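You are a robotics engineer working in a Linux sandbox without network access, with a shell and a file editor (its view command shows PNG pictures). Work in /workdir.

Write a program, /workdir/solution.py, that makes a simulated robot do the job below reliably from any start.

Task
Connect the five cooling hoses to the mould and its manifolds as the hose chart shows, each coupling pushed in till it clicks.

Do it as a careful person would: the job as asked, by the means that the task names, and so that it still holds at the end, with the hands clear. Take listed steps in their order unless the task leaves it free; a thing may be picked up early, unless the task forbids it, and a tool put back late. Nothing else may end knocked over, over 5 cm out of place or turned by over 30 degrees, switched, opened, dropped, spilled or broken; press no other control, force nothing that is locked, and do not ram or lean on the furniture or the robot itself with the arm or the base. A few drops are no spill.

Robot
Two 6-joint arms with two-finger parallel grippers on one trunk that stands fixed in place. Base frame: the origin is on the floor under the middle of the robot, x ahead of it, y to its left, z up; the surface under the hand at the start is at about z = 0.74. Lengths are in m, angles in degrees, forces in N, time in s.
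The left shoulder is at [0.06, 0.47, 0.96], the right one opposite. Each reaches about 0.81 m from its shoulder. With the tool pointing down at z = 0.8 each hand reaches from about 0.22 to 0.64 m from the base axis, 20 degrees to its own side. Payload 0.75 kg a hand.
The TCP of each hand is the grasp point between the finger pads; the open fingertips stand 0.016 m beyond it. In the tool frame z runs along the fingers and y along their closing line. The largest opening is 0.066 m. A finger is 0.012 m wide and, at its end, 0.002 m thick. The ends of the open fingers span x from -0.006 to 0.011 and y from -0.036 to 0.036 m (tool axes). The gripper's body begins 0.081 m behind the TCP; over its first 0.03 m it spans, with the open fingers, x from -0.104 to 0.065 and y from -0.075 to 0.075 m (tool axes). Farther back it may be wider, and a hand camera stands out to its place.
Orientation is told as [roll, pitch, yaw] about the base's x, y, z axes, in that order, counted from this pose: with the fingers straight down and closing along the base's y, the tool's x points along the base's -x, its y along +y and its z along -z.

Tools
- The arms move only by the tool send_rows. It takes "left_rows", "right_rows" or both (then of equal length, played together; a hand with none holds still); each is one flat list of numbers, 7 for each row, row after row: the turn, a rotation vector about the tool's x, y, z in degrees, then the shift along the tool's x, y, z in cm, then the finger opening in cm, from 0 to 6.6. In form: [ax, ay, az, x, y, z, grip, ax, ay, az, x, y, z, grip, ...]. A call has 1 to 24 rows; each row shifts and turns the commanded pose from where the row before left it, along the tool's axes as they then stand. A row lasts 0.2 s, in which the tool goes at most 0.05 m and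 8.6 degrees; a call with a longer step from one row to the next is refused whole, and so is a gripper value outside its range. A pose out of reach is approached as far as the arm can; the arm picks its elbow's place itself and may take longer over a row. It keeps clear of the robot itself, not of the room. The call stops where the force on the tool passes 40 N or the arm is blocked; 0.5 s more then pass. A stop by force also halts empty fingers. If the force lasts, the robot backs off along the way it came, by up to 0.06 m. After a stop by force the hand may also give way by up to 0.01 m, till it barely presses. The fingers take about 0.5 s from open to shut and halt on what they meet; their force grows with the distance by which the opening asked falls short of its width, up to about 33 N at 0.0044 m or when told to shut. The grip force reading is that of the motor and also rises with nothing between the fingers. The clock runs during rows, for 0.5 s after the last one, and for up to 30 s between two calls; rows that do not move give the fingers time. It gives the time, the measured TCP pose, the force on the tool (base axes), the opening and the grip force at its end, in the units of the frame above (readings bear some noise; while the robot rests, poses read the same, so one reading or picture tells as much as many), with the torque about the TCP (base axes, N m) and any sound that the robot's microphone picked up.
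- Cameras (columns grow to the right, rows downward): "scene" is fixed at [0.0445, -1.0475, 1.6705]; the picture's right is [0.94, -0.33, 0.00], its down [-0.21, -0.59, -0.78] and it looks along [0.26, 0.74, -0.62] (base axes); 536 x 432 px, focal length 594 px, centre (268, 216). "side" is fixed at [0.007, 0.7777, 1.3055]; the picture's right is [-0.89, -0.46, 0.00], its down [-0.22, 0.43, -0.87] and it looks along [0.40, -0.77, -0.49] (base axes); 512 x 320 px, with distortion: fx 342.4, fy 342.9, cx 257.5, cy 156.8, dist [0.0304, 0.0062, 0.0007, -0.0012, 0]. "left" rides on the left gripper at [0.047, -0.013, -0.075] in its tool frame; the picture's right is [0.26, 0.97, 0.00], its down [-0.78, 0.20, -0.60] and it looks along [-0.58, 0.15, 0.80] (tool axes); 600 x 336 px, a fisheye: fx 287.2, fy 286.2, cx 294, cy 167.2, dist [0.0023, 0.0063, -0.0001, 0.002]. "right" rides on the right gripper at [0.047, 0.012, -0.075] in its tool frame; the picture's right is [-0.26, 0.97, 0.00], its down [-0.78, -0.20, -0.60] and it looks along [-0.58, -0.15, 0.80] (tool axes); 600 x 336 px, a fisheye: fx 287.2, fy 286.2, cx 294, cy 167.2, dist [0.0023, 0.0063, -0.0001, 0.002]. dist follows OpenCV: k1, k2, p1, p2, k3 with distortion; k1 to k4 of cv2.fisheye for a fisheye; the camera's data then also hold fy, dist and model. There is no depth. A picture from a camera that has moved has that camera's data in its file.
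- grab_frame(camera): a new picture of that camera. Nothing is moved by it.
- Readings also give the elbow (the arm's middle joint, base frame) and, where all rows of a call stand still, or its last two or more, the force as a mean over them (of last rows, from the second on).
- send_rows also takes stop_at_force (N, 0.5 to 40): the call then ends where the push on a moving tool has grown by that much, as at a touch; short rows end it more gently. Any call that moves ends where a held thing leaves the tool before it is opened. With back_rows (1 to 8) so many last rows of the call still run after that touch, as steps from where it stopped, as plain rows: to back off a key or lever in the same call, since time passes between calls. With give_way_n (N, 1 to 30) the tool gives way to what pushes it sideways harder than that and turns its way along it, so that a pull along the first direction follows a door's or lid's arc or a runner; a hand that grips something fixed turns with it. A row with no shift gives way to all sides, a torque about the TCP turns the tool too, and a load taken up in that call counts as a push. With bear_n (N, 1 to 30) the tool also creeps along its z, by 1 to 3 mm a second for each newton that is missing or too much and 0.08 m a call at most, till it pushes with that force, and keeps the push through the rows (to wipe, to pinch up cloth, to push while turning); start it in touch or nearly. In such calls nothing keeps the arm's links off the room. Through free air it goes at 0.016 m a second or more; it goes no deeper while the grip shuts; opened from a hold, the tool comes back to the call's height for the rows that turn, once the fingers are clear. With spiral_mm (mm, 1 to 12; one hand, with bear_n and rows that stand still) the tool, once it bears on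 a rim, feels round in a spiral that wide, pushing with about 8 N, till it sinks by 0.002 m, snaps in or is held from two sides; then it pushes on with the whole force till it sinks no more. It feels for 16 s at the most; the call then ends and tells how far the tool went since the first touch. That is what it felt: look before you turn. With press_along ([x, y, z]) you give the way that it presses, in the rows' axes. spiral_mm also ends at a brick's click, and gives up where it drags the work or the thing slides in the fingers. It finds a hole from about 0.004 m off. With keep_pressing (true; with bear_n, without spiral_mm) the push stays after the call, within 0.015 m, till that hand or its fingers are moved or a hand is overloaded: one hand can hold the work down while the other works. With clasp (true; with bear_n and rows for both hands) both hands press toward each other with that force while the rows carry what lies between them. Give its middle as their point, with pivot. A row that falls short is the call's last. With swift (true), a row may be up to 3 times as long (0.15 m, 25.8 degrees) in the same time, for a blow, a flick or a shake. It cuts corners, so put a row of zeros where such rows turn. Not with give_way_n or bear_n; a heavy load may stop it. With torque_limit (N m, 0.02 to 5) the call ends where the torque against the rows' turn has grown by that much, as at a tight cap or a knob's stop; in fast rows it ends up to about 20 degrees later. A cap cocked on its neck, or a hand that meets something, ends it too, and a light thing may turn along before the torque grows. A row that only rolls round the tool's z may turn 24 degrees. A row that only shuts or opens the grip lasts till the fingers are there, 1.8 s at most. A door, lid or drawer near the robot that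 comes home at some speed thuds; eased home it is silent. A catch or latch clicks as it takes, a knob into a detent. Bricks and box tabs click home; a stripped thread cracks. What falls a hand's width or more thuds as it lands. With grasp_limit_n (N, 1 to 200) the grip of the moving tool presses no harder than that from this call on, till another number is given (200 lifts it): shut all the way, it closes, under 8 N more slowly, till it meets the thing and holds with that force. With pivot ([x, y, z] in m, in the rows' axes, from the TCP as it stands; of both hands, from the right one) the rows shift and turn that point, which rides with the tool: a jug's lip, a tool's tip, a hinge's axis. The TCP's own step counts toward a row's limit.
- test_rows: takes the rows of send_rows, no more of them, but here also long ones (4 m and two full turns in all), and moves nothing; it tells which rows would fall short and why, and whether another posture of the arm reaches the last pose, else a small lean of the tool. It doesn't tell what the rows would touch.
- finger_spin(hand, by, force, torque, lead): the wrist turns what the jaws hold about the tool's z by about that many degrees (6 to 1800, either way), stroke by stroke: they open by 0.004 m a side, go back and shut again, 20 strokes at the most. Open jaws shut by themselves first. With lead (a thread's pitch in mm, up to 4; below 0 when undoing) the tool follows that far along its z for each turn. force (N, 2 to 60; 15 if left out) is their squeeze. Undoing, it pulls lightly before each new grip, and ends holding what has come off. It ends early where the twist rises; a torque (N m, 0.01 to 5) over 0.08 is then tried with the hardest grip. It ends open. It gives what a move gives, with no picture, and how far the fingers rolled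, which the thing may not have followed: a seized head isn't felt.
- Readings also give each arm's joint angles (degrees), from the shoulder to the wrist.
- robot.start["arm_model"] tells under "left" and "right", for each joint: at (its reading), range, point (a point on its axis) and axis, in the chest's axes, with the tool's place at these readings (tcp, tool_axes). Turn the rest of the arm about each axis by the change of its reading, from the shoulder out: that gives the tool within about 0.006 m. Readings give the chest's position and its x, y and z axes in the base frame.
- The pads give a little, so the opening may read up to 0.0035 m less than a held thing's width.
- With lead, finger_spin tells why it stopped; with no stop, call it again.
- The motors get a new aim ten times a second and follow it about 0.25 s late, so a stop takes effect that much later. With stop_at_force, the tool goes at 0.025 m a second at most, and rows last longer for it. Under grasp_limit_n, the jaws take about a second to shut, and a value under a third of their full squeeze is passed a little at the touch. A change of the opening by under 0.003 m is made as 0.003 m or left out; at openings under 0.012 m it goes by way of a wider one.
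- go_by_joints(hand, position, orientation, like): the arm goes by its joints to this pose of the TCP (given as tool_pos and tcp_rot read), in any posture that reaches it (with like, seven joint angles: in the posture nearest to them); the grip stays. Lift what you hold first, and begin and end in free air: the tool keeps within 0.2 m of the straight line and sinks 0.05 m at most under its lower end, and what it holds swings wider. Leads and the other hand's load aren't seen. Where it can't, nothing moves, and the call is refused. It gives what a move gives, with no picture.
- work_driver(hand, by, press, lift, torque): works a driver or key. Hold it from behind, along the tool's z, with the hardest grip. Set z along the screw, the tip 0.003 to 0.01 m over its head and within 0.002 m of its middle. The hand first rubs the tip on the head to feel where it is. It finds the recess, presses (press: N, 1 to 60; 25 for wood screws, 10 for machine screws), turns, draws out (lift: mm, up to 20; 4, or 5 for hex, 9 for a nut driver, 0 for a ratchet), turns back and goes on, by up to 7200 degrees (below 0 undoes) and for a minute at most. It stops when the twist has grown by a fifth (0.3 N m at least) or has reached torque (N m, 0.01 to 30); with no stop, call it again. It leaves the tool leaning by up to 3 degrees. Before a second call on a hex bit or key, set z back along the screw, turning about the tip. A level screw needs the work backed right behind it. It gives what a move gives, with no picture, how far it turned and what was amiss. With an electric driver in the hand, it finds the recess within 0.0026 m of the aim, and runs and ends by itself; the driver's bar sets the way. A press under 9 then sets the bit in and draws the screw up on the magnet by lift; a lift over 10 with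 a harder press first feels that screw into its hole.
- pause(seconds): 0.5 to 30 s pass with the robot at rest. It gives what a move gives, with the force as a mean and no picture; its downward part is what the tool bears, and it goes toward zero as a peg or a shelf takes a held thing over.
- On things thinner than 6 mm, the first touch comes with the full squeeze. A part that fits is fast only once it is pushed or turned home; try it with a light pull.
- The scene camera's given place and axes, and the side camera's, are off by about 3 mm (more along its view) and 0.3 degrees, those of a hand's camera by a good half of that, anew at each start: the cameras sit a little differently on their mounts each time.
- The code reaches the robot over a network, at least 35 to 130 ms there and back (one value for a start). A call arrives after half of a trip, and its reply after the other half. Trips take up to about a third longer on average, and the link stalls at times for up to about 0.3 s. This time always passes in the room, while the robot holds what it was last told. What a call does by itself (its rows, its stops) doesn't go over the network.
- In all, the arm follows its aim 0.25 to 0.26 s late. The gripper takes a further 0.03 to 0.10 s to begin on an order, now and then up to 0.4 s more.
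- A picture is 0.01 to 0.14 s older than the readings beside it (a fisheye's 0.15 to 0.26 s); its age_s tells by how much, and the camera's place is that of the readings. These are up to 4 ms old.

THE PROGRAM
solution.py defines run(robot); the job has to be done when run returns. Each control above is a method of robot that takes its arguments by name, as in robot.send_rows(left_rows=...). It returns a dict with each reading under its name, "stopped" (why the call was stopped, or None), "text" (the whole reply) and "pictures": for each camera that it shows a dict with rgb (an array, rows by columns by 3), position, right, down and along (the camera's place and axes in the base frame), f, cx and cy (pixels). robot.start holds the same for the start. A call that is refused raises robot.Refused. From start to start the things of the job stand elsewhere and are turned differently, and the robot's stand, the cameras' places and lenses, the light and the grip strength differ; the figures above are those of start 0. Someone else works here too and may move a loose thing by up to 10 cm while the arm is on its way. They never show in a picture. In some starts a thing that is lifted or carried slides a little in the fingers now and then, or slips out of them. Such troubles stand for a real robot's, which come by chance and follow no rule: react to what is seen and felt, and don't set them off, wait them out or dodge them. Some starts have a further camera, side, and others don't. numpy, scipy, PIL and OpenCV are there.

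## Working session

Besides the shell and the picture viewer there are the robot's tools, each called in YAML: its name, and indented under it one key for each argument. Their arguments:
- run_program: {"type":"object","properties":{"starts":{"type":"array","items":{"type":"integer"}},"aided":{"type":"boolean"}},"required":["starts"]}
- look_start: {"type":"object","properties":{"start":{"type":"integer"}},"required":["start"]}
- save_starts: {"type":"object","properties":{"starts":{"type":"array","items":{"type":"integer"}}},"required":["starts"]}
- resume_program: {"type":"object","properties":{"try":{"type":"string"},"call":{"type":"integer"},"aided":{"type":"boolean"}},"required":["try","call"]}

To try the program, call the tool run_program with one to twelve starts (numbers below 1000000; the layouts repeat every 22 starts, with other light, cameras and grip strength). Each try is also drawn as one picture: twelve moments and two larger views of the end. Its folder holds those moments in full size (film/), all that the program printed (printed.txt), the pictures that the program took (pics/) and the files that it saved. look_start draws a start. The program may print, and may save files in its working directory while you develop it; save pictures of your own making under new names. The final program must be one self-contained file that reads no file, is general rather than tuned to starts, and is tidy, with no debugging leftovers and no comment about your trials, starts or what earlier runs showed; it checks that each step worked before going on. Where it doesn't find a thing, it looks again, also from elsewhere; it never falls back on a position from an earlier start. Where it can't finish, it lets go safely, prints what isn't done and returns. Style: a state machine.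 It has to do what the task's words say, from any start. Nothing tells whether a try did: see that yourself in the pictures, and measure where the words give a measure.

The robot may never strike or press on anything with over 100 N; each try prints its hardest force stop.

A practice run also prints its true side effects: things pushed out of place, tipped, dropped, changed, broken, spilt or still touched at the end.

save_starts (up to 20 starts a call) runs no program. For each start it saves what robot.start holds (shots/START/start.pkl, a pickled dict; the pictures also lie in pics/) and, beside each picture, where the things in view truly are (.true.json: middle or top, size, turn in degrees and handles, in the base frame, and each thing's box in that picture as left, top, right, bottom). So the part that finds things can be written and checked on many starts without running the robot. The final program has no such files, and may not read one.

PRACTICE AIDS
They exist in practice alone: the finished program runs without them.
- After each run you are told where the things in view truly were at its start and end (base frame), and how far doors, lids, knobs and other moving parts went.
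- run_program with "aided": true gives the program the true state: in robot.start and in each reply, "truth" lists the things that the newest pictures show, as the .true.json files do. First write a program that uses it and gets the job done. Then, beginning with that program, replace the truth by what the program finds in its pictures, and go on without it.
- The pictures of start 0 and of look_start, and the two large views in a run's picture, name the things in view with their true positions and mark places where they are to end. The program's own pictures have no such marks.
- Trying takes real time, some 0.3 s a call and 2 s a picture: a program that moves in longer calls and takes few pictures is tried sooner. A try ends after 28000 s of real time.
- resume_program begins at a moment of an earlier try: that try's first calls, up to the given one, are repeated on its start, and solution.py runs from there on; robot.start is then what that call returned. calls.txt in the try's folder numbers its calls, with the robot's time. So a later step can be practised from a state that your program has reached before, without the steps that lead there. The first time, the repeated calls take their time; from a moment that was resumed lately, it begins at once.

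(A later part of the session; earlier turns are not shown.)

```bash
cd /workdir && cat src/d_arm.py src/e_coupling.py src/f_hose.py; cat pu.py sv.py hv.py
```

```text
# ---------------------------------------------------------------- an arm's geometry and its errors

TABLE_HEIGHT = 0.74
JOINTS = [0, 1, 3, 4, 5, 6]


class Chain:
    """The arm's kinematics as the robot tells them, in the base frame."""

    def __init__(self, start, side):
        model = start["arm_model"][side]
        chest = Pose(orthonormal(np.array(start["chest axes"]).T), start["chest position"])
        self.at = np.radians(np.array(model["at"])[JOINTS])
        self.points = chest(np.array(model["point"])[JOINTS])
        self.axes = unit(np.array(model["axis"])[JOINTS]) @ chest.R.T
        self.tool = chest @ Pose(orthonormal(np.array(model["tool_axes"]).T), model["tcp"])

    def links(self, q):
        """The tool's pose, and each joint's axis and point."""
        R, p, axes, points = np.eye(3), np.zeros(3), np.empty((6, 3)), np.empty((6, 3))
        for k in range(6):
            axes[k], points[k] = R @ self.axes[k], R @ self.points[k] + p
            R = R @ rotation(self.axes[k] * (q[k] - self.at[k]))
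            p = points[k] - R @ self.points[k]
        return Pose(R, p) @ self.tool, axes, points

    def pose(self, q):
        return self.links(q)[0]

    def solve(self, target, q):
        """Joint angles near q that put the tool at the target, or None."""
        for _ in range(25):
            pose, axes, points = self.links(q)
            miss = target.minus(pose)
            if np.abs(miss).max() < 2e-6:
                return q
            jacobian = np.concatenate([np.cross(axes, pose.p - points), axes], 1).T
            step = np.linalg.solve(jacobian.T @ jacobian + 1e-7 * np.eye(6), jacobian.T @ miss)
            q = q + step * min(1.0, 0.5 / np.abs(step).max())
        return None

    def weight_moments(self, q):
        """Roughly the moments of the arm's weight on its joints."""
        pose, axes, points = self.links(q)
        masses = ((points[2], 0.7, 2), (points[4], 0.6, 3), ((points[4] + pose.p) / 2, 0.9, 6))
        return sum(np.cross(place - points, -9.8 * mass * Z) * axes * (np.arange(6) < carriers)[:, None]
                   for place, mass, carriers in masses).sum(1)


class Calibration:
    """A Kalman filter for where an arm truly is in the mould's frame, fed by its camera's views of the mould.

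    State: the base's shift and turn, the joints' offsets, their give under weight, the camera's seat on the hand,
    and a further offset of each joint that holds only near the present posture.
    """

    BASE, OFFSET, GIVE, SEAT, LOCAL = (slice(k, k + 6) for k in range(0, 30, 6))
    LOCAL_SPREAD = np.radians([0.08, 0.1, 0.15, 0.25, 0.25, 0.25])
    LOCAL_RANGE = math.radians(35)

    def __init__(self, chain, mould, mount, doubt):
        self.chain, self.base, self.mount = chain, mould.inverse(), mount
        self.state = np.zeros(30)
        self.covariance = np.diag(np.r_[doubt, doubt, 0.005, 0.003, 0.003, 4 * doubt,
                                        np.radians([1.2, 1.2, 1.5, 3, 2.5, 4.5]),
                                        np.radians([0.01, 0.1, 0.3, 0.5, 0.7, 0.01]),
                                        [0.002] * 3, [0.004] * 3, self.LOCAL_SPREAD] ** 2)
        self.posture = None

    def errors(self, q, state):
        return state[self.OFFSET] + state[self.GIVE] * (self.chain.weight_moments(q) - [0, 8, 4, 0, 0, 0]) + state[self.LOCAL]

    def camera(self, q, state=None):
        state = self.state if state is None else state
        return self.base.plus(state[self.BASE]) @ self.chain.pose(q + self.errors(q, state)) @ self.mount.plus(state[self.SEAT])

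    def tool(self, q):
        return self.camera(q) @ self.mount.inverse()

    def joints_for(self, tool, q):
        """The joint readings near q at which the tool truly has this pose, or None."""
        hand = self.base.plus(self.state[self.BASE]).inverse() @ tool @ self.mount @ self.mount.plus(self.state[self.SEAT]).inverse()
        true = self.chain.solve(hand, q + self.errors(q, self.state))
        return None if true is None else true - self.errors(true - self.state[self.OFFSET], self.state)

    def moved_to(self, q):
        if self.posture is not None:
            keep = np.ones(30)
            keep[self.LOCAL] = math.exp(-np.linalg.norm(q - self.posture) / self.LOCAL_RANGE - 0.01)
            self.state = self.state * keep
            self.covariance = self.covariance * np.outer(keep, keep)
            self.covariance[self.LOCAL, self.LOCAL] += np.diag((1 - keep[self.LOCAL] ** 2) * self.LOCAL_SPREAD ** 2)
        self.posture = q

    def slope(self, q):
        pose = self.camera(q)
        return np.stack([self.camera(q, self.state + 1e-5 * step).minus(pose) / 1e-5 for step in np.eye(30)], 1)

    def locate(self, view, q):
        """Gives the view its true pose: from the mould where it shows well enough, else from the joints. Tells which."""
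        expected, slope = self.camera(q), self.slope(q)
        spread = slope @ self.covariance @ slope.T + np.diag([2e-4] * 3 + [1e-3] * 3) ** 2
        view.pose = expected
        pixels = view.focal[0] * math.sqrt(np.trace(spread[3:, 3:]) + np.trace(spread[:3, :3]) / 0.2 ** 2)
        if pixels > 12:
            view.pose = MOULD.search(view, spread, 2.5, 6000)
        view.agree = 0
        for attempt in range(2):
            information, agree, share = MOULD.fit(view, expected, 2 * spread, (5, 4, 3, 2, 2))
            if agree >= 30 and share > 0.45:
                break
            view.pose = expected
            if attempt == 1:
                return False
            view.pose = MOULD.search(view, 2 * spread, 2.0, 1500)
        prior = np.linalg.inv(2 * spread)
        noise = np.linalg.inv(information + 1e-3 * prior)
        seen = noise @ (information + prior) @ view.pose.minus(expected)
        noise = noise + np.diag([1e-4] * 3 + [5e-4] * 3) ** 2
        total = np.linalg.inv(slope @ self.covariance @ slope.T + noise)
        view.surprise = seen @ total @ seen
        gain = self.covariance @ slope.T @ total
        self.state = self.state + gain @ seen
        self.covariance = self.covariance - gain @ slope @ self.covariance
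        self.covariance = (self.covariance + self.covariance.T) / 2
        view.agree, view.share = agree, share
        return True
# ---------------------------------------------------------------- couplings
# Places along a coupling's axis count from its middle toward its nose.

TAIL, SLEEVE_END, COLLAR_START, COLLAR_END, NOSE_TIP = -0.026, -0.0158, 0.0043, 0.012, 0.0269
SLEEVE_RADIUS, COLLAR_RADIUS, NOSE_RADIUS, FERRULE_RADIUS, HOSE_RADIUS = 0.0077, 0.0078, 0.00416, 0.0055, 0.0042
NOSE_ROUNDING, LYING_HEIGHT, HOME_DEPTH = 0.0035, 0.008, 0.015
COLOURS = ("blue", "black", "red")
COLOUR_STEP = {"blue": (BLUE, -1), "black": (LIGHT, 1), "red": (RED, -1)}
SIGHT = 0.45
LOOSE = np.diag([0.004, 0.004, 0.003, 0.12, 0.12, 0.08]) ** 2


class Coupling:
    """A coupling's colour, middle and axis."""

    def __init__(self, colour, middle, axis, port=None):
        self.colour, self.middle, self.axis, self.port = colour, np.asarray(middle, float), unit(axis), port

    def at(self, place):
        return self.middle + np.multiply.outer(place, self.axis)

    def moved(self, pose):
        return Coupling(self.colour, pose(self.middle), pose.R @ self.axis)

    def plus(self, twist):
        return Coupling(self.colour, self.middle + twist[:3], self.axis + twist[3:])

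    def outline(self, eye):
        """Edge points as seen from the eye: points, tangents, outward directions, and the colour step at each."""
        step, brass = COLOUR_STEP[self.colour], (YELLOW, -1)
        onto = (step[0], -step[1])
        sight = eye - self.middle
        lengthwise = sight @ self.axis
        front = sight - lengthwise * self.axis
        distance, front = np.linalg.norm(front), unit(front)
        flank = np.cross(self.axis, front)
        rows = []

        def sides(places, radius, kind):
            sine = min(radius / distance, 0.9)
            for place, sign in itertools.product(places, (1, -1)):
                outward = sine * front + sign * math.sqrt(1 - sine ** 2) * flank
                rows.append((*self.at(place) + radius * outward, *self.axis, *outward, *kind))

        def ring(place, radius, angles, way, kind):
            for angle in np.radians(angles):
                radial, tangent = math.cos(angle) * front + math.sin(angle) * flank, math.cos(angle) * flank - math.sin(angle) * front
                rows.append((*self.at(place) + radius * radial, *tangent, *way * self.axis, *kind))

        sides(np.linspace(-0.014, 0.003, 7), SLEEVE_RADIUS, step)
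        sides((0.0065, 0.0085, 0.0105), COLLAR_RADIUS, brass)
        shaded = COLLAR_END + 0.0064 * max(0, (COLLAR_END - lengthwise) / distance)
        sides([place for place in (0.015, 0.017, 0.019, 0.021, 0.0225) if place > shaded], NOSE_RADIUS, brass)
        ring(COLLAR_START, SLEEVE_RADIUS, range(-60, 61, 15), 1, step if self.colour == "red" else (YELLOW, 1))
        if lengthwise < SLEEVE_END:
            ring(SLEEVE_END, FERRULE_RADIUS, range(-60, 61, 20), 1, onto)
            ring(COLLAR_END, COLLAR_RADIUS, (-70, -55, 55, 70), 1, brass)
        else:
            ring(SLEEVE_END, SLEEVE_RADIUS, range(-60, 61, 20), -1, step)
        ring(TAIL, HOSE_RADIUS if lengthwise < TAIL else FERRULE_RADIUS, range(-45, 46, 30), 1, step)
        centre = self.at(NOSE_TIP - NOSE_ROUNDING)
        toward = unit(eye - centre)
        ahead = unit(self.axis - (self.axis @ toward) * toward)
        for angle in np.radians(range(-60, 61, 20)):
            outward = math.cos(angle) * ahead + math.sin(angle) * flank
            rim = (NOSE_RADIUS - NOSE_ROUNDING) * unit(outward - (outward @ self.axis) * self.axis)
            rows.append((*centre + rim + NOSE_ROUNDING * outward, *np.cross(toward, outward), *outward, *brass))
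        rows = np.array(rows)
        return rows[:, :3], rows[:, 3:6], rows[:, 6:9], rows[:, 9].astype(int), rows[:, 10]

    def fitted(self, views, spread, reaches=(6, 4, 3, 2, 2)):
        """The coupling drawn onto its edges in the views, with the count and share of the edges that agree."""
        prior, twist = np.linalg.inv(spread), np.zeros(6)
        for reach in reaches:
            now, slopes, misses, tried = self.plus(twist), [], [], 0
            for view in views:
                points, tangents, outward, channel, sign = now.outline(view.pose.p)
                pixels, normals = view.normals(points, tangents, outward)
                use = view.shows(pixels)
                found, spots = view.edges(pixels, normals, channel, sign, reach, least=2.5)
                found &= use
                tried += use.sum()
                slope = view.slopes(points, normals)
                turning = np.cross(np.cross(points - now.middle, slope), now.axis)
                slopes.append(np.c_[slope, turning][found])
                misses.append(((pixels - spots) * normals).sum(1)[found])
            slope, miss, change = np.concatenate(slopes), np.concatenate(misses), np.zeros(6)
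            for _ in range(4):
                left = miss + slope @ change
                weight = 1 / (1 + (left / (0.3 * reach)) ** 2) ** 2 / (0.3 * reach) ** 2
                information = slope.T @ (slope * weight[:, None]) + prior
                change -= np.linalg.solve(information, slope.T @ (weight * left) + prior @ (twist + change))
            twist = twist + change
        result = self.plus(twist)
        result.agree = int((np.abs(miss + slope @ change) < 0.8).sum())
        result.share, result.spread = result.agree / max(tried, 1), np.linalg.inv(information)
        return result


def likeness(view, middles, axes):
    """How much the picture looks like a coupling of each colour at each of many poses (0 to 1), and the share in sight."""
    sight = view.pose.p - middles
    front = unit(sight - (sight * axes).sum(1)[:, None] * axes)
    flank = np.cross(axes, front)

    def patch(places, radius, across):
        points = np.array([middles + place * axes + aside * flank + math.sqrt(max(radius ** 2 - aside ** 2, 0)) * front
                           for place in places for aside in across])
        pixels = view.project(points)
        shown = view.shows(pixels, 1)
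        return lambda layer, unseen: np.where(shown, view.sample(layer, pixels), unseen).mean(0), shown.mean(0)

    collar, collar_shown = patch((0.0068, 0.0102), SLEEVE_RADIUS, (-0.0058, 0, 0.0058))
    nose, nose_shown = patch((0.016, 0.020, 0.0235), NOSE_RADIUS, (-0.002, 0.002))
    around, _ = patch((0.023, 0.028), 0, (-0.0075, 0.0075))
    ahead, _ = patch((0.034,), 0, (0,))
    sleeve, sleeve_shown = patch((-0.0135, -0.008, -0.003, 0.002), SLEEVE_RADIUS, (-0.0055, 0, 0.0055))
    ferrule, _ = patch((-0.0215,), FERRULE_RADIUS, (-0.002, 0.002))
    beside, _ = patch((-0.010, 0.0), 0, (-0.0112, 0.0112))
    brass, blue, red = (view.shades[name] for name in ("brass", "blue", "red"))
    coloured = np.maximum(np.maximum(blue, red), brass)
    shared = 0.3 * collar(brass, 0.6) + 0.15 * nose(brass, 0.6) - 0.2 * around(brass, 0.1) - 0.05 * ahead(brass, 0.1) + \
        0.1 * (1 - ferrule(coloured, 0.3))
    lit = collar(view.smooth[..., 0], MAT_LEVEL) + 10
    black = np.clip((0.62 - sleeve(view.channels[LIGHT], 0.3 * MAT_LEVEL) / lit) / 0.25, 0, 1) * (1 - sleeve(coloured, 0.3))
    scores = [shared + 0.45 * sleeve(blue, 0.6) - 0.1 * beside(blue, 0.1), shared + 0.42 * black,
              shared + 0.45 * sleeve(red, 0.6) - 0.1 * beside(red, 0.1)]
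    return np.array(scores), (collar_shown + nose_shown + 2 * sleeve_shown) / 4


def joint_likeness(views, middles, axes):
    """The likeness for each colour over all views that show the poses, the nearer counting more; and how many show them."""
    total, weights, count = 0.5 * 0.1, 0.1, 0.0
    for view in views:
        distance = np.linalg.norm(middles.mean(0) - view.pose.p)
        if distance < SIGHT and view.shows(view.project(middles)).any() and not behind_mould(view.pose.p, middles.mean(0)):
            scores, shown = likeness(view, middles, axes)
            weight = (shown * 0.3 / max(distance, 0.2)) ** 2
            total, weights, count = total + weight * scores, weights + weight, count + shown
    return total / weights * np.ones((3, len(middles))), count * np.ones(len(middles))


def brass_spots(view):
    """Pixels in the middle of the patches of brass that are big enough for a coupling's collar and nose."""
    brass = cv2.morphologyEx(((view.shades["brass"] > 0.5) & ~view.hidden).astype(np.uint8), cv2.MORPH_OPEN, disc(1))
    count, labels, stats, centres = cv2.connectedComponentsWithStats(brass)
    for label in range(1, count):
        distance = np.linalg.norm(view.on_level(centres[label], LYING_HEIGHT) - view.pose.p)
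        area = stats[label, cv2.CC_STAT_AREA] * (distance / view.focal[0]) ** 2
        if distance < SIGHT and area > 45e-6:
            pixels = np.argwhere(labels == label)[:, ::-1].astype(np.float32)
            cv2.setRNGSeed(0)
            parts = int(min(area / 330e-6 + 1, 4))
            for spot in cv2.kmeans(pixels, parts, None, (cv2.TERM_CRITERIA_MAX_ITER, 10, 0), 2, cv2.KMEANS_PP_CENTERS)[2]:
                yield distance, view, spot


def coupling_round(views, point, tilts):
    """The coupling that best explains brass at this point, or None."""
    yaw, tilt, place, aside = (g.ravel() for g in np.meshgrid(
        np.radians(np.arange(0, 360, 9)), np.radians(tilts), np.arange(0.006, 0.021, 0.0028), (-0.002, 0, 0.002)))
    axes = np.stack([np.cos(yaw) * np.cos(tilt), np.sin(yaw) * np.cos(tilt), np.sin(tilt)], 1)
    middles = point - place[:, None] * axes - aside[:, None] * unit(np.cross(Z, axes))
    scores, _ = joint_likeness(views, middles, axes)
    colour, best = np.unravel_index(scores.argmax(), scores.shape)
    if scores[colour, best] < 0.52:
        return None
    near = [view for view in views if np.linalg.norm(point - view.pose.p) < SIGHT and not behind_mould(view.pose.p, point)]
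    fit = Coupling(COLOURS[colour], middles[best], axes[best]).fitted(near, LOOSE, (3.5, 3, 3, 2, 2))
    scores, count = joint_likeness(views, fit.middle[None], fit.axis[None])
    fit.colour, fit.score, fit.seen = COLOURS[scores.argmax()], float(scores.max()), float(count[0])
    return fit if fit.score > 0.6 and fit.agree >= 14 and fit.seen > 0.6 else None


def raised_brass(views, view, spot):
    """The point on the spot's ray at which the other views agree best that there is brass, or None."""
    points = np.array([view.on_level(spot, height) for height in np.arange(0.012, 0.08, 0.002)])
    votes, voters = np.zeros(len(points)), np.full(len(points), 0.3)
    for other in views:
        if other is not view and np.linalg.norm(points[0] - other.pose.p) < SIGHT:
            pixels = other.project(points)
            shown = other.shows(pixels)
            votes, voters = votes + shown * other.sample(other.shades["brass"], pixels), voters + shown
    agreement = ndimage.gaussian_filter1d(votes / voters, 1.5)
    return points[agreement.argmax()] if agreement.max() > 0.4 else None


def coupling_in(port, colour, depth=HOME_DEPTH):
    return Coupling(colour, port_mouth(port) + (depth - NOSE_TIP) * X, X, port)


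def loose_couplings(views, plugged=()):
    """The couplings that the views show, but for the plugged ones; the surest first."""
    ports = np.array([port_mouth(port) + depth * X for port in PORT_Y for depth in (0, 0.005)])
    known, found = np.concatenate([ports, *(c.at(np.array([0.008, 0.016])) for c in plugged)]), []
    for _, view, spot in sorted(itertools.chain(*map(brass_spots, views)), key=lambda entry: entry[0]):
        ray, lying = view.rays(spot), view.on_level(spot, LYING_HEIGHT)
        sure = [c.at(np.array([0.008, 0.014, 0.02])) for c in found if c.score > 0.75]
        if np.linalg.norm(np.cross(np.concatenate([known, *sure]) - view.pose.p, ray), axis=1).min() < 0.0075:
            continue
        options = [] if behind_mould(view.pose.p, lying) else [coupling_round(views, lying, (0,))]
        if not any(c and c.score > 0.78 for c in options):
            raised = raised_brass(views, view, spot)
            if raised is not None and not behind_mould(view.pose.p, raised):
                options.append(coupling_round(views, raised, (-30, -15, 0, 15, 30)))
        found += sorted(filter(None, options), key=lambda c: -c.score)[:1]
    kept = list(plugged)
    for coupling in sorted(found, key=lambda c: -c.score - 0.02 * min(c.seen, 3)):
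        if all(np.linalg.norm(coupling.at(0.008) - other.at(0.008)) > 0.011 for other in kept):
            kept.append(coupling)
    return kept[len(plugged):]
# ---------------------------------------------------------------- hoses

HOSE_LENGTH = 0.371
TRACE_STEP = HOSE_LENGTH / 36


def hose_maps(view):
    """For each colour, how much each pixel looks like the middle of such a hose; one that hides it counts half."""
    if not hasattr(view, "hoses"):
        light = view.channels[LIGHT]
        ground = cv2.morphologyEx(light, cv2.MORPH_CLOSE, disc(11)) + 5
        blue, red, brass = (view.shades[name] for name in ("blue", "red", "brass"))
        black = np.clip((0.68 - light / ground) / 0.2, 0, 1) * (1 - np.maximum(np.maximum(blue, red), brass))
        cover = 0.5 * np.max([blue, black, red, brass], 0)
        view.hoses = {colour: cv2.GaussianBlur(np.maximum(own, cover), (0, 0), 2.2)
                      for colour, own in zip(COLOURS, (blue, black, red))}
    return view.hoses


def hose_evidence(views, colour, points):
    total, weights = 0.15 * 0.5, 0.15
    for view in views:
        distance = np.linalg.norm(points - view.pose.p, axis=1)
        if distance.min() < SIGHT:
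            pixels = view.project(points)
            weight = view.shows(pixels) * (distance < SIGHT) * (0.3 / np.maximum(distance, 0.2)) ** 2
            total, weights = total + weight * view.sample(hose_maps(view)[colour], pixels), weights + weight
    return total / weights * np.ones(len(points))


def half_hoses(views, coupling, width=400):
    """A beam search from the coupling's tail to the middle of its hose. Gives the best paths and their scores."""
    turns, lifts = (np.radians(g.ravel()) for g in np.meshgrid((-20, -13, -8, -4, 0, 4, 8, 13, 20), (-7, 0, 7)))
    paths, scores, bends = coupling.at(TAIL)[None, None], np.zeros(1), np.zeros(1)
    headings = np.array([[math.atan2(-coupling.axis[1], -coupling.axis[0]), math.asin(-coupling.axis[2])]])
    for _ in range(round(HOSE_LENGTH / 2 / TRACE_STEP)):
        parent, choice = np.divmod(np.arange(len(paths) * len(turns)), len(turns))
        yaw, slope = headings[parent, 0] + turns[choice], headings[parent, 1] + lifts[choice]
        ends = paths[parent, -1]
        slope = np.clip(slope, np.arcsin(np.clip((HOSE_RADIUS - ends[:, 2]) / TRACE_STEP, -0.8, 0.8)), 0.9)
        ends = ends + TRACE_STEP * np.stack([np.cos(yaw) * np.cos(slope), np.sin(yaw) * np.cos(slope), np.sin(slope)], 1)
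        cost = 1.5 * turns[choice] ** 2 + 3 * (turns[choice] - bends[parent]) ** 2 + 4 * (slope - headings[parent, 1]) ** 2 + ends[:, 2]
        new = scores[parent] + hose_evidence(views, coupling.colour, ends) - cost
        order = np.argsort(-new)
        cells = np.floor(np.c_[ends / (0.003, 0.003, 0.005), yaw / 0.12, slope / 0.2][order]) @ (1e3 ** np.arange(5))
        keep = order[np.sort(np.unique(cells, return_index=True)[1])[:width]]
        paths = np.concatenate([paths[parent[keep]], ends[keep, None]], 1)
        scores, bends, headings = new[keep], turns[choice[keep]], np.c_[yaw, slope][keep]
    return paths, scores


class Hose:
    """Two couplings and the best path between their tails."""

    def __init__(self, ends, halves):
        (first, first_scores), (second, second_scores) = halves
        out, back = unit(first[:, -1] - first[:, -2])[:, None], unit(second[:, -1] - second[:, -2])[None]
        gap = second[None, :, -1] - first[:, None, -1]
        along = (gap * unit(out - back)).sum(-1)
        mismatch = (along / 0.012) ** 2 + ((gap ** 2).sum(-1) - along ** 2) / 0.005 ** 2 + ((out + back) ** 2).sum(-1) / 0.35 ** 2
        scores = first_scores[:, None] + second_scores[None] - np.minimum(mismatch, 12 + np.sqrt(mismatch) / 5)
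        a, b = np.unravel_index(scores.argmax(), scores.shape)
        self.ends, self.colour, self.score = ends, ends[0].colour, scores[a, b]
        self.path = np.concatenate([first[a], second[b, -2::-1]])

    def path_from(self, end):
        return self.path if end is self.ends[0] else self.path[::-1]

    def turning(self, end):
        """How far the hose turns to the left on its way from this end; a U turns left from its left end."""
        steps = np.diff(self.path_from(end), axis=0)
        headings = np.unwrap(np.arctan2(steps[:, 1], steps[:, 0]))
        return headings[-1] - headings[0]

    def mate_of(self, end):
        return self.ends[end is self.ends[0]]


def pairings(couplings):
    """The ways to join the couplings in pairs that do not go against the chart."""
    def allowed(a, b):
        ports = [coupling.port for coupling in couplings]
        return all(ports[j] is None or PARTNER[ports[j]] == ports[k] or ports[k] is None and PARTNER[ports[j]] not in ports
                   for j, k in ((a, b), (b, a)))

    ways = [[(0, 1)]] if len(couplings) == 2 else [[(0, 1), (2, 3)], [(0, 2), (1, 3)], [(0, 3), (1, 2)]]
    return [pairs for pairs in ways if all(allowed(*pair) for pair in pairs)]


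def trace_hoses(views, couplings):
    """The hoses between two or four couplings of one colour, and by how much this pairing beats the next best."""
    halves = [half_hoses(views, coupling) for coupling in couplings]
    ranked = []
    for pairs in pairings(couplings):
        hoses = [Hose((couplings[a], couplings[b]), (halves[a], halves[b])) for a, b in pairs]
        shared = sum((np.linalg.norm(a.path[:, None] - b.path, axis=-1).min(1) < 0.006).sum() for a, b in itertools.combinations(hoses, 2))
        ranked.append((sum(hose.score for hose in hoses) - 0.3 * shared, hoses))
    ranked.sort(key=lambda entry: -entry[0])
    return ranked[0][1], ranked[0][0] - ranked[1][0] if len(ranked) > 1 else np.inf
import sys,re,numpy as np
for r in sys.argv[1:]:
    print(r); cur=None; P=[]
    def flush():
        global P
        if P:
            top=max(range(len(P)),key=lambda i:P[i][1])
            print('%4s %-16s ax %.1f/%.1f tip0 %-16s'%(P[0][0],cur,*held,tip),' '.join('%d:%.1f'%(p[1],p[3][0]) for p in P[2:top+1:2]),'| top %d/%.0f'%P[top][1:3],P[top][3],P[top][4][:30])
        P=[]
    for l in open(f'runs/{r}/notes.txt'):
        n=l.split(']')[0][1:]
        nums=lambda s:[float(x) for x in re.findall(r'-?\d+\.?\d*',s)]
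        if '] move' in l: w=l.split(); mv=w[2][0]+' '+w[3]+' '+l.split(']')[2].split()[0]
        if '  held' in l: a=nums(l.split('[')[3].split(']')[0]); h=(np.degrees(np.arcsin(a[2])),np.degrees(a[1]))
        if '  tip' in l: t=nums(l.split('[')[2].split(']')[0])
        if '-- push' in l: cur,held,tip=mv,h,t
        elif '  press' in l:
            f=nums(l.split('press')[1].split('[')[0]); P.append((n,f[0],f[1],nums(l.split('[')[2].split(']')[0]),l.split(']')[3].strip().replace('stopped in row','')))
        elif '--' in l: flush()
import sys,glob,cv2
from util import *
fs=sorted(glob.glob(f'runs/{sys.argv[1]}/survey*.png'))
if len(sys.argv)>2: fs=[f for f in fs if str(int(f[-6:-4])) in sys.argv[2:]]
save('a',grid([cv2.imread(f)[...,::-1] for f in fs],2))
# hv.py RUN STATECALL call call ... : in-hand close-ups with the fitted outline
import sys,harness
from rec import *
run=sys.argv[1]; L=pickle.load(open(f'runs/{run}/log.pkl','rb')); ims=[]
import glob,os
S=sorted(int(os.path.basename(f)[:-4]) for f in glob.glob(f'runs/{run}/states/*.pkl')); base=S[0]
for c in map(int,sys.argv[2:]):
    while L[c-base][0]!='grab_frame': c-=1
    s=min(x for x in S if x>=c); job,_=harness.restore(f'runs/{run}/states/{s}.pkl',None); h=job.hand
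    if job.held is None: job,_=harness.restore(f'runs/{run}/states/{max(x for x in S if x<c)}.pkl',None); h=job.hand
    v=view_of_the_grip(View(L[c-base][2]['pictures'][h.side],h.side,0.0145,h.white),h.calibration.mount)
    t=job.held.fitted([v],HELD); ims.append(show(v,t,4,70,1.5)); print(c,t.middle*1e3,t.axis,t.agree,t.share)
save('a',grid(ims,3))
```

run_program:
  starts: [0,9,2,11]

```text
start 0: the program ran to its end; ended at 702 s after 540 calls; force stops 0; side effects: none; picture: runs/016_start0/film.png
truly, at the start (base frame, m): blue hose middle [0.402, 0.433, 0.745]; blue coupling middle [0.528, 0.422, 0.748], turned -123.0 degrees; blue coupling middle [0.463, 0.322, 0.748], turned -123.0 degrees; blue hose middle [0.323, 0.094, 0.745]; blue coupling middle [0.439, 0.144, 0.748], turned -95.0 degrees; blue coupling middle [0.428, 0.025, 0.748], turned -95.0 degrees; black hose middle [0.297, 0.005, 0.748]; black coupling middle [0.414, 0.054, 0.748], turned -93.0 degrees; black coupling middle [0.404, -0.058, 0.748], turned -93.0 degrees; red hose middle [0.319, -0.171, 0.745]; red coupling middle [0.437, -0.126, 0.748], turned -97.0 degrees; red coupling middle [0.421, -0.245, 0.748], turned -97.0 degrees; red hose middle [0.372, -0.422, 0.745]; red coupling middle [0.474, -0.347, 0.748], turned -82.0 degrees; red coupling middle [0.49, -0.466, 0.748], turned -82.0 degrees
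truly, at the end (base frame, m): blue hose middle [0.405, 0.188, 0.774]; blue coupling middle [0.513, 0.262, 0.79], turned -90.0 degrees; blue coupling middle [0.513, 0.113, 0.79], turned -90.0 degrees; blue hose middle [0.41, 0.118, 0.771]; blue coupling middle [0.513, 0.215, 0.79], turned -90.0 degrees; blue coupling middle [0.513, 0.023, 0.79], turned -90.0 degrees; black hose middle [0.404, 0.0, 0.773]; black coupling middle [0.513, 0.068, 0.79], turned -90.0 degrees; black coupling middle [0.513, -0.068, 0.79], turned -90.0 degrees; red hose middle [0.408, -0.119, 0.775]; red coupling middle [0.513, -0.023, 0.79], turned -90.0 degrees; red coupling middle [0.513, -0.215, 0.789], turned -90.0 degrees; red hose middle [0.404, -0.188, 0.777]; red coupling middle [0.513, -0.113, 0.79], turned -89.0 degrees; red coupling middle [0.513, -0.262, 0.79], turned -90.0 degrees
[540] All five hoses are connected.
real 596 s

start 9: the program ran to its end; ended at 680 s after 516 calls; force stops 0; side effects: none; picture: runs/016_start9/film.png
truly, at the start (base frame, m): blue hose middle [0.358, 0.441, 0.745]; blue coupling middle [0.484, 0.457, 0.748], turned -111.0 degrees; blue coupling middle [0.44, 0.345, 0.748], turned -111.0 degrees; blue hose middle [0.313, 0.255, 0.745]; blue coupling middle [0.431, 0.3, 0.748], turned -97.0 degrees; blue coupling middle [0.415, 0.181, 0.748], turned -97.0 degrees; black hose middle [0.327, 0.05, 0.745]; black coupling middle [0.432, 0.12, 0.748], turned -85.0 degrees; black coupling middle [0.443, 0.0, 0.748], turned -85.0 degrees; red hose middle [0.349, -0.083, 0.745]; red coupling middle [0.471, -0.05, 0.748], turned -103.0 degrees; red coupling middle [0.443, -0.167, 0.748], turned -103.0 degrees; red hose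 middle [0.359, -0.332, 0.745]; red coupling middle [0.477, -0.288, 0.748], turned -98.0 degrees; red coupling middle [0.46, -0.407, 0.748], turned -98.0 degrees
truly, at the end (base frame, m): blue hose middle [0.404, 0.238, 0.776]; blue coupling middle [0.513, 0.312, 0.79], turned -90.0 degrees; blue coupling middle [0.513, 0.163, 0.79], turned -90.0 degrees; blue hose middle [0.409, 0.168, 0.773]; blue coupling middle [0.513, 0.265, 0.79], turned -90.0 degrees; blue coupling middle [0.513, 0.073, 0.79], turned -90.0 degrees; black hose middle [0.405, 0.051, 0.767]; black coupling middle [0.513, 0.118, 0.79], turned -90.0 degrees; black coupling middle [0.512, -0.017, 0.789], turned -91.0 degrees; red hose middle [0.409, -0.068, 0.772]; red coupling middle [0.513, 0.028, 0.79], turned -90.0 degrees; red coupling middle [0.513, -0.165, 0.79], turned -91.0 degrees; red hose middle [0.405, -0.136, 0.773]; red coupling middle [0.513, -0.062, 0.789], turned -89.0 degrees; red coupling middle [0.513, -0.212, 0.79], turned -90.0 degrees
[516] All five hoses are connected.
real 593 s

start 2: the program ran to its end; ended at 661 s after 502 calls; force stops 2, the hardest at 40 N; side effects: none; picture: runs/016_start2/film.png
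truly, at the start (base frame, m): blue hose middle [0.396, 0.465, 0.745]; blue coupling middle [0.471, 0.567, 0.748], turned -65.0 degrees; blue coupling middle [0.521, 0.457, 0.748], turned -63.0 degrees; blue hose middle [0.316, 0.356, 0.745]; blue coupling middle [0.427, 0.305, 0.748], turned -141.0 degrees; blue coupling middle [0.363, 0.251, 0.748], turned -126.0 degrees; black hose middle [0.258, 0.143, 0.745]; black coupling middle [0.379, 0.182, 0.748], turned -97.0 degrees; black coupling middle [0.359, 0.083, 0.748], turned -91.0 degrees; red hose middle [0.293, -0.005, 0.745]; red coupling middle [0.421, -0.016, 0.748], turned -122.0 degrees; red coupling middle [0.352, -0.114, 0.748], turned -123.0 degrees; red hose middle [0.293, -0.29, 0.745]; red coupling middle [0.353, -0.179, 0.748], turned -57.0 degrees; red coupling middle [0.419, -0.28, 0.748], turned -57.0 degrees
truly, at the end (base frame, m): blue hose middle [0.396, 0.465, 0.745]; blue coupling middle [0.471, 0.567, 0.748], turned -65.0 degrees; blue coupling middle [0.521, 0.457, 0.748], turned -63.0 degrees; blue hose middle [0.316, 0.356, 0.745]; blue coupling middle [0.427, 0.305, 0.748], turned -141.0 degrees; blue coupling middle [0.363, 0.251, 0.748], turned -126.0 degrees; black hose middle [0.355, 0.099, 0.768]; black coupling middle [0.463, 0.167, 0.79], turned -90.0 degrees; black coupling middle [0.463, 0.032, 0.789], turned -90.0 degrees; red hose middle [0.38, -0.058, 0.78]; red coupling middle [0.461, 0.077, 0.79], turned -88.0 degrees; red coupling middle [0.46, -0.115, 0.789], turned -89.0 degrees; red hose middle [0.331, -0.05, 0.782]; red coupling middle [0.378, -0.163, 0.748], turned 36.0 degrees; red coupling middle [0.463, -0.013, 0.79], turned -89.0 degrees
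[368] Setback: the coupling cannot be brought before its port
[373] Setback: the right hand was stopped: stopped in row 2 (right hand): the force on the tool passed its limit at 40 N (the
[406] Setback: the fingers did not close on one coupling
[440] Setback: the fingers did not close on one coupling
[470] Setback: the coupling is no longer where it lay
[500] Setback: the coupling is no longer where it lay
[502] Not connected: A, B, 1, 3, D
real 604 s

start 11: the program ran to its end; ended at 833 s after 631 calls; force stops 0; side effects: none; picture: runs/016_start11/film.png
truly, at the start (base frame, m): blue hose middle [0.371, 0.423, 0.745]; blue coupling middle [0.448, 0.521, 0.748], turned -65.0 degrees; blue coupling middle [0.498, 0.412, 0.748], turned -65.0 degrees; blue hose middle [0.305, 0.248, 0.745]; blue coupling middle [0.379, 0.35, 0.748], turned -64.0 degrees; blue coupling middle [0.431, 0.242, 0.748], turned -64.0 degrees; black hose middle [0.329, 0.117, 0.745]; black coupling middle [0.449, 0.159, 0.748], turned -99.0 degrees; black coupling middle [0.43, 0.04, 0.748], turned -99.0 degrees; red hose middle [0.298, -0.066, 0.745]; red coupling middle [0.417, -0.022, 0.748], turned -98.0 degrees; red coupling middle [0.4, -0.141, 0.748], turned -98.0 degrees; red hose middle [0.371, -0.331, 0.745]; red coupling middle [0.437, -0.223, 0.748], turned -60.0 degrees; red coupling middle [0.498, -0.327, 0.748], turned -60.0 degrees
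truly, at the end (base frame, m): blue hose middle [0.405, 0.289, 0.771]; blue coupling middle [0.513, 0.362, 0.79], turned -91.0 degrees; blue coupling middle [0.513, 0.213, 0.79], turned -90.0 degrees; blue hose middle [0.378, 0.191, 0.758]; blue coupling middle [0.427, 0.339, 0.748], turned -42.0 degrees; blue coupling middle [0.513, 0.123, 0.79], turned -90.0 degrees; black hose middle [0.406, 0.099, 0.767]; black coupling middle [0.513, 0.168, 0.79], turned -90.0 degrees; black coupling middle [0.513, 0.033, 0.79], turned -90.0 degrees; red hose middle [0.408, -0.02, 0.774]; red coupling middle [0.513, 0.077, 0.79], turned -89.0 degrees; red coupling middle [0.513, -0.115, 0.79], turned -90.0 degrees; red hose middle [0.404, -0.086, 0.775]; red coupling middle [0.513, -0.012, 0.789], turned -90.0 degrees; red coupling middle [0.513, -0.162, 0.79], turned -90.0 degrees; old hoses bin middle [0.79, 0.56, 0.802], turned -90.0 degrees
[198] Setback: a pose is out of the left arm's reach
[229] Setback: a pose is out of the left arm's reach
[513] Setback: a pose is out of the left arm's reach
[590] Setback: a pose is out of the left arm's reach
[609] Setback: a pose is out of the left arm's reach
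[628] Setback: a pose is out of the left arm's reach
[631] Not connected: B
real 691 s
```

```bash
cd /workdir && python3 pu.py 016_start0 016_start9 016_start2 016_start11 | cut -c1-190
```

```text
016_start0
  54 r red C          ax 23.6/0.2 tip0 [1.4, -0.0, 0.4] 11:8.1 19:10.6 | top 22/0 [14.4, 0.6, -0.3] snap
 108 r black 5        ax 25.0/0.1 tip0 [1.3, 0.2, 0.1]  11:7.6 19:10.3 | top 22/7 [14.5, 0.6, 1.2] snap
 162 l black 2        ax 27.1/0.5 tip0 [1.2, 0.6, 0.2]  11:11.3 | top 15/0 [16.2, -0.1, -0.8] snap
 215 l blue B         ax 23.5/-0.0 tip0 [1.0, -0.3, 0.3] 11:6.4 19:11.3 25:12.2 | top 27/0 [16.0, 0.3, 0.5] snap
 270 r red 4          ax 24.5/0.2 tip0 [0.9, -0.0, 1.0] 11:5.2 19:9.8 25:14.7 | top 25/12 [14.7, 0.7, 0.5] snap
 325 r red 6          ax 15.9/-0.2 tip0 [0.6, -0.0, 0.1] 11:9.4 19:12.0 | top 22/4 [15.9, 0.8, 0.4] snap
 379 r red D          ax 24.2/0.2 tip0 [0.4, -0.9, 0.3]  | top 3/0 [1.4, -4.4, -0.4] 
 394 r red D          ax 24.5/0.0 tip0 [1.7, 0.2, -0.3] 11:5.7 19:10.3 25:15.4 | top 25/0 [15.4, 0.4, 0.6] snap
 439 l blue 1         ax 16.6/-0.2 tip0 [0.6, 0.6, 0.6]  11:5.1 19:10.3 | top 22/3 [15.0, 0.1, 0.3] snap
 483 l blue A         ax 25.0/0.0 tip0 [0.9, -0.1, 0.4] 11:5.9 19:10.5 25:15.6 | top 25/0 [15.6, 0.4, 0.8] snap
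 528 l blue 3         ax 24.5/-0.1 tip0 [0.9, -0.2, -0.2] 11:10.4 19:13.0 25:17.5 | top 25/13 [17.5, -0.4, -0.7] snap
016_start9
  54 l black 2        ax 23.9/-0.2 tip0 [0.9, 0.1, 0.3]  11:8.8 19:11.0 | top 22/1 [15.2, -0.1, 0.4] snap
 107 r red C          ax 23.5/0.7 tip0 [1.0, 0.3, 0.2]  11:8.3 19:10.9 | top 22/1 [15.7, -0.5, 0.3] snap
 160 l blue 3         ax 23.4/0.1 tip0 [0.9, -0.2, 0.9] 11:8.1 19:11.1 | top 22/3 [14.9, -0.3, 0.6] snap
 214 l blue B         ax 24.7/-0.1 tip0 [1.5, 0.1, 0.4]  11:4.7 19:9.7 25:14.0 | top 27/0 [15.9, -0.2, 0.3] snap
 270 l black 5        ax 24.1/-0.1 tip0 [0.5, -0.7, 0.9] 11:8.8 19:11.0 | top 22/9 [15.2, -1.0, -1.0] snap
 324 l blue 1         ax 15.7/0.2 tip0 [1.3, -0.5, 0.5] 11:8.7 19:12.6 | top 22/0 [14.7, -0.7, -0.2] snap
 378 l blue A         ax 25.7/0.6 tip0 [1.4, -0.3, 0.8] 11:4.8 19:9.4 25:14.1 | top 25/0 [14.1, 0.1, 1.4] snap
 423 r red 4          ax 24.0/0.6 tip0 [1.3, -0.9, 0.9] 11:9.1 19:14.9 | top 19/10 [14.9, -0.3, 0.3] snap
 463 r red 6          ax 17.0/0.2 tip0 [0.4, -0.3, 0.3] 11:5.5 19:10.1 25:11.7 | top 27/13 [16.4, -0.0, -0.3] snap
 504 r red D          ax 24.6/0.5 tip0 [0.7, -0.6, -0.4] 11:8.0 19:10.8 25:15.4 | top 25/0 [15.4, -0.8, 0.8] snap
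016_start2
  54 r red C          ax 25.0/-0.3 tip0 [1.0, 0.2, 0.4]  11:5.2 19:10.2 | top 22/1 [14.9, 0.3, 0.9] snap
 108 l black 2        ax 24.5/-0.0 tip0 [1.6, -0.2, 1.0] 11:7.9 19:10.7 | top 22/0 [15.0, 0.7, 0.4] snap
 162 l black 5        ax 23.7/-0.0 tip0 [0.9, -0.1, 0.5] 11:5.5 19:8.0 25:8.5 | top 27/15 [9.3, -0.7, -2.9]  2 (left hand): the force on t
 183 l black 5        ax 22.3/0.2 tip0 [1.0, 0.3, 0.5]  11:4.6 19:10.3 25:11.6 | top 27/14 [15.5, 0.8, 1.6] snap
 240 l red 4          ax 24.2/0.1 tip0 [1.0, 0.0, 0.6]  11:8.7 19:13.4 | top 19/1 [13.4, 0.3, -0.2] snap
 292 r red 6          ax 15.8/-0.3 tip0 [1.0, -0.0, 1.1] 11:8.4 19:10.8 25:15.3 | top 25/12 [15.3, 1.1, 0.4] snap
016_start11
  54 r red C          ax 23.6/-0.1 tip0 [1.1, -1.1, -0.0] 11:5.3 19:10.3 | top 22/3 [14.8, -0.6, -0.0] snap
 105 l black 2        ax 23.2/-0.0 tip0 [1.0, 0.2, 0.0]  11:7.5 19:10.0 | top 22/0 [14.7, -0.2, -0.7] snap
 157 l blue 3         ax 24.3/-0.1 tip0 [1.3, -0.8, 1.0] 11:8.6 19:10.9 25:15.9 | top 25/4 [15.9, -0.2, 0.3] snap
 276 l black 5        ax 25.3/-0.2 tip0 [0.7, -0.3, -0.0] 11:4.2 19:9.6 25:10.6 29:15.0 | top 29/14 [15.0, -0.8, 1.4] snap
 332 l red 4          ax 25.3/0.1 tip0 [0.2, -0.6, -0.0] 11:9.1 19:11.1 | top 22/4 [15.3, -0.6, 0.8] snap
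 390 r red 6          ax 15.5/-0.2 tip0 [0.9, -1.1, 0.4] 11:9.2 19:11.4 | top 22/9 [16.0, -0.4, 0.5] snap
 442 r red D          ax 24.0/0.6 tip0 [1.3, 0.7, 1.7]  11:8.5 19:11.5 | top 22/0 [15.2, -0.2, -0.2] snap
 484 l blue 1         ax 23.8/-0.3 tip0 [0.5, 0.7, 0.4]  11:8.0 19:10.8 | top 22/0 [15.3, -0.7, 0.3] snap
 546 l blue A         ax 24.3/-0.1 tip0 [0.5, 0.6, 1.0]   | top 3/0 [0.7, 3.2, -2.7] 
 561 l blue A         ax 23.8/0.3 tip0 [0.9, 0.1, 0.1]  11:4.7 19:8.5 25:13.2 | top 27/0 [15.5, 0.7, 0.3] snap
```

```bash
cd /workdir && rm -f tmp/a.png; python3 sv.py 016_start2 1 4 5 6 7 8; grep -n -E "move|PRINT|loose|plan" runs/016_start2/notes.txt | cut -c1-260
```

```text
9:[33] loose blu(-123,152,8|-35|0.93) red(-132,-279,7|32|0.93) red(-133,-213,9|-34|0.93) bla(-107,82,8|-7|0.91) red(-65,-115,8|-31|0.89) blu(-58,206,8|-50|0.87) bla(-126,-17,8|-1|0.89) red(-70,-379,10|32|0.81) blu(-14,466,8|24|0.77)
13:[33] plan 3.10 red(-133,-213)>C bla(-107,82)>2 bla(-126,-17)>5 red(-65,-115)>4 red(-132,-279)>6 red(-70,-379)>D
14:[33] move right red [-133.3 -213.5    8. ] C {'lean': 25, 'roll': 0, 'place': -0.006, 'opening': 0.034}
47:[88] loose blu(-123,152,9|-35|0.92) red(-131,-279,7|32|0.93) bla(-107,82,9|-7|0.91) red(-63,-114,9|-3|0.88) blu(-58,206,8|-50|0.87) bla(-127,-17,8|-1|0.90) red(-69,-379,9|31|0.85) blu(-14,466,8|25|0.77)
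51:[88] plan 3.15 bla(-107,82)>2 bla(-127,-17)>5 red(-63,-114)>4 red(-131,-279)>6 red(-69,-379)>D
52:[88] move left black [-107.1   82.     8. ] 2 {'lean': 25, 'roll': 0, 'place': -0.006, 'opening': 0.034}
85:[141] loose blu(-123,152,8|-35|0.92) red(-132,-279,7|33|0.94) bla(-109,-40,8|-22|0.91) blu(-58,206,8|-50|0.87) red(-63,-114,9|-2|0.87) red(-70,-379,10|32|0.85) blu(-14,466,9|25|0.77)
89:[141] plan 3.12 bla(-109,-40)>5 red(-63,-114)>4 red(-132,-279)>6 red(-70,-379)>D
90:[141] move left black [-109.1  -40.4    8. ] 5 {'lean': 25, 'roll': 0, 'place': -0.006, 'opening': 0.034}
145:[218] loose blu(-123,152,9|-35|0.93) red(-132,-279,8|32|0.94) red(-62,-114,9|-3|0.88) blu(-58,206,8|-50|0.87) red(-69,-379,9|32|0.84) blu(-15,466,9|25|0.77)
149:[218] plan 2.85 red(-62,-114)>4 red(-132,-279)>6 red(-69,-379)>D
150:[218] move left red [ -62.5 -113.6    8. ] 4 {'lean': 25, 'roll': 0, 'place': -0.006, 'opening': 0.034}
182:[272] loose blu(-123,151,9|-35|0.92) red(-132,-279,7|32|0.94) blu(-58,206,8|-51|0.87) red(-69,-379,9|31|0.84) blu(-16,466,10|25|0.77)
186:[272] plan 5.20 red(-69,-379)>6 red(-132,-279)>D
187:[272] move right red [ -68.7 -379.     8. ] 6 {'lean': 17, 'roll': 8, 'place': -0.006, 'opening': 0.034}
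221:[326] loose blu(-123,151,9|-35|0.93) blu(-58,206,8|-51|0.88) blu(-15,466,8|25|0.77) red(-123,-180,8|-86|0.66)
225:[326] plan 0.57 red(-123,-180)>D
226:[326] move right red [-123.1 -180.4    8. ] D {'lean': 25, 'roll': 0, 'place': -0.01, 'opening': 0.034}
259:[368] PRINT Setback: the coupling cannot be brought before its port
262:[373] PRINT Setback: the right hand was stopped: stopped in row 2 (right hand): the force on the tool passed its limit at 40 N (the readings are from after the stop); the commanded pose is now the measured one
265:[397] loose blu(-123,152,9|-35|0.92) blu(-58,206,8|-50|0.86) blu(-15,466,9|25|0.76) red(-104,-257,9|-53|0.70)
269:[397] plan 2.42 red(-104,-257)>D
270:[397] move right red [-104.  -257.2    8. ] D {'lean': 25, 'roll': 0, 'place': -0.006, 'opening': 0.034}
278:[406] PRINT Setback: the fingers did not close on one coupling
281:[431] loose blu(-123,151,9|-35|0.93) blu(-58,206,8|-50|0.88) red(-109,-260,10|-56|0.83) blu(-15,466,9|25|0.77)
285:[431] plan 3.42 red(-109,-260)>D
286:[431] move right red [-109.1 -260.3    8. ] D {'lean': 25, 'roll': 0, 'place': -0.006, 'opening': 0.034}
294:[440] PRINT Setback: the fingers did not close on one coupling
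297:[465] loose blu(-123,151,9|-35|0.92) blu(-58,206,8|-50|0.88) red(-107,-261,9|-54|0.84) blu(-15,466,9|26|0.76)
301:[465] plan 4.42 red(-107,-261)>D
302:[465] move right red [-107.1 -261.2    8. ] D {'lean': 25, 'roll': 0, 'place': -0.006, 'opening': 0.034}
306:[470] PRINT Setback: the coupling is no longer where it lay
309:[495] loose blu(-123,151,9|-35|0.92) blu(-58,206,8|-50|0.87) red(-107,-261,9|-53|0.81) blu(-15,467,9|25|0.77)
313:[495] plan 5.42 red(-107,-261)>D
314:[495] move right red [-106.9 -261.4    8. ] D {'lean': 25, 'roll': 0, 'place': -0.006, 'opening': 0.034}
318:[500] PRINT Setback: the coupling is no longer where it lay
321:[502] PRINT Not connected: A, B, 1, 3, D
```

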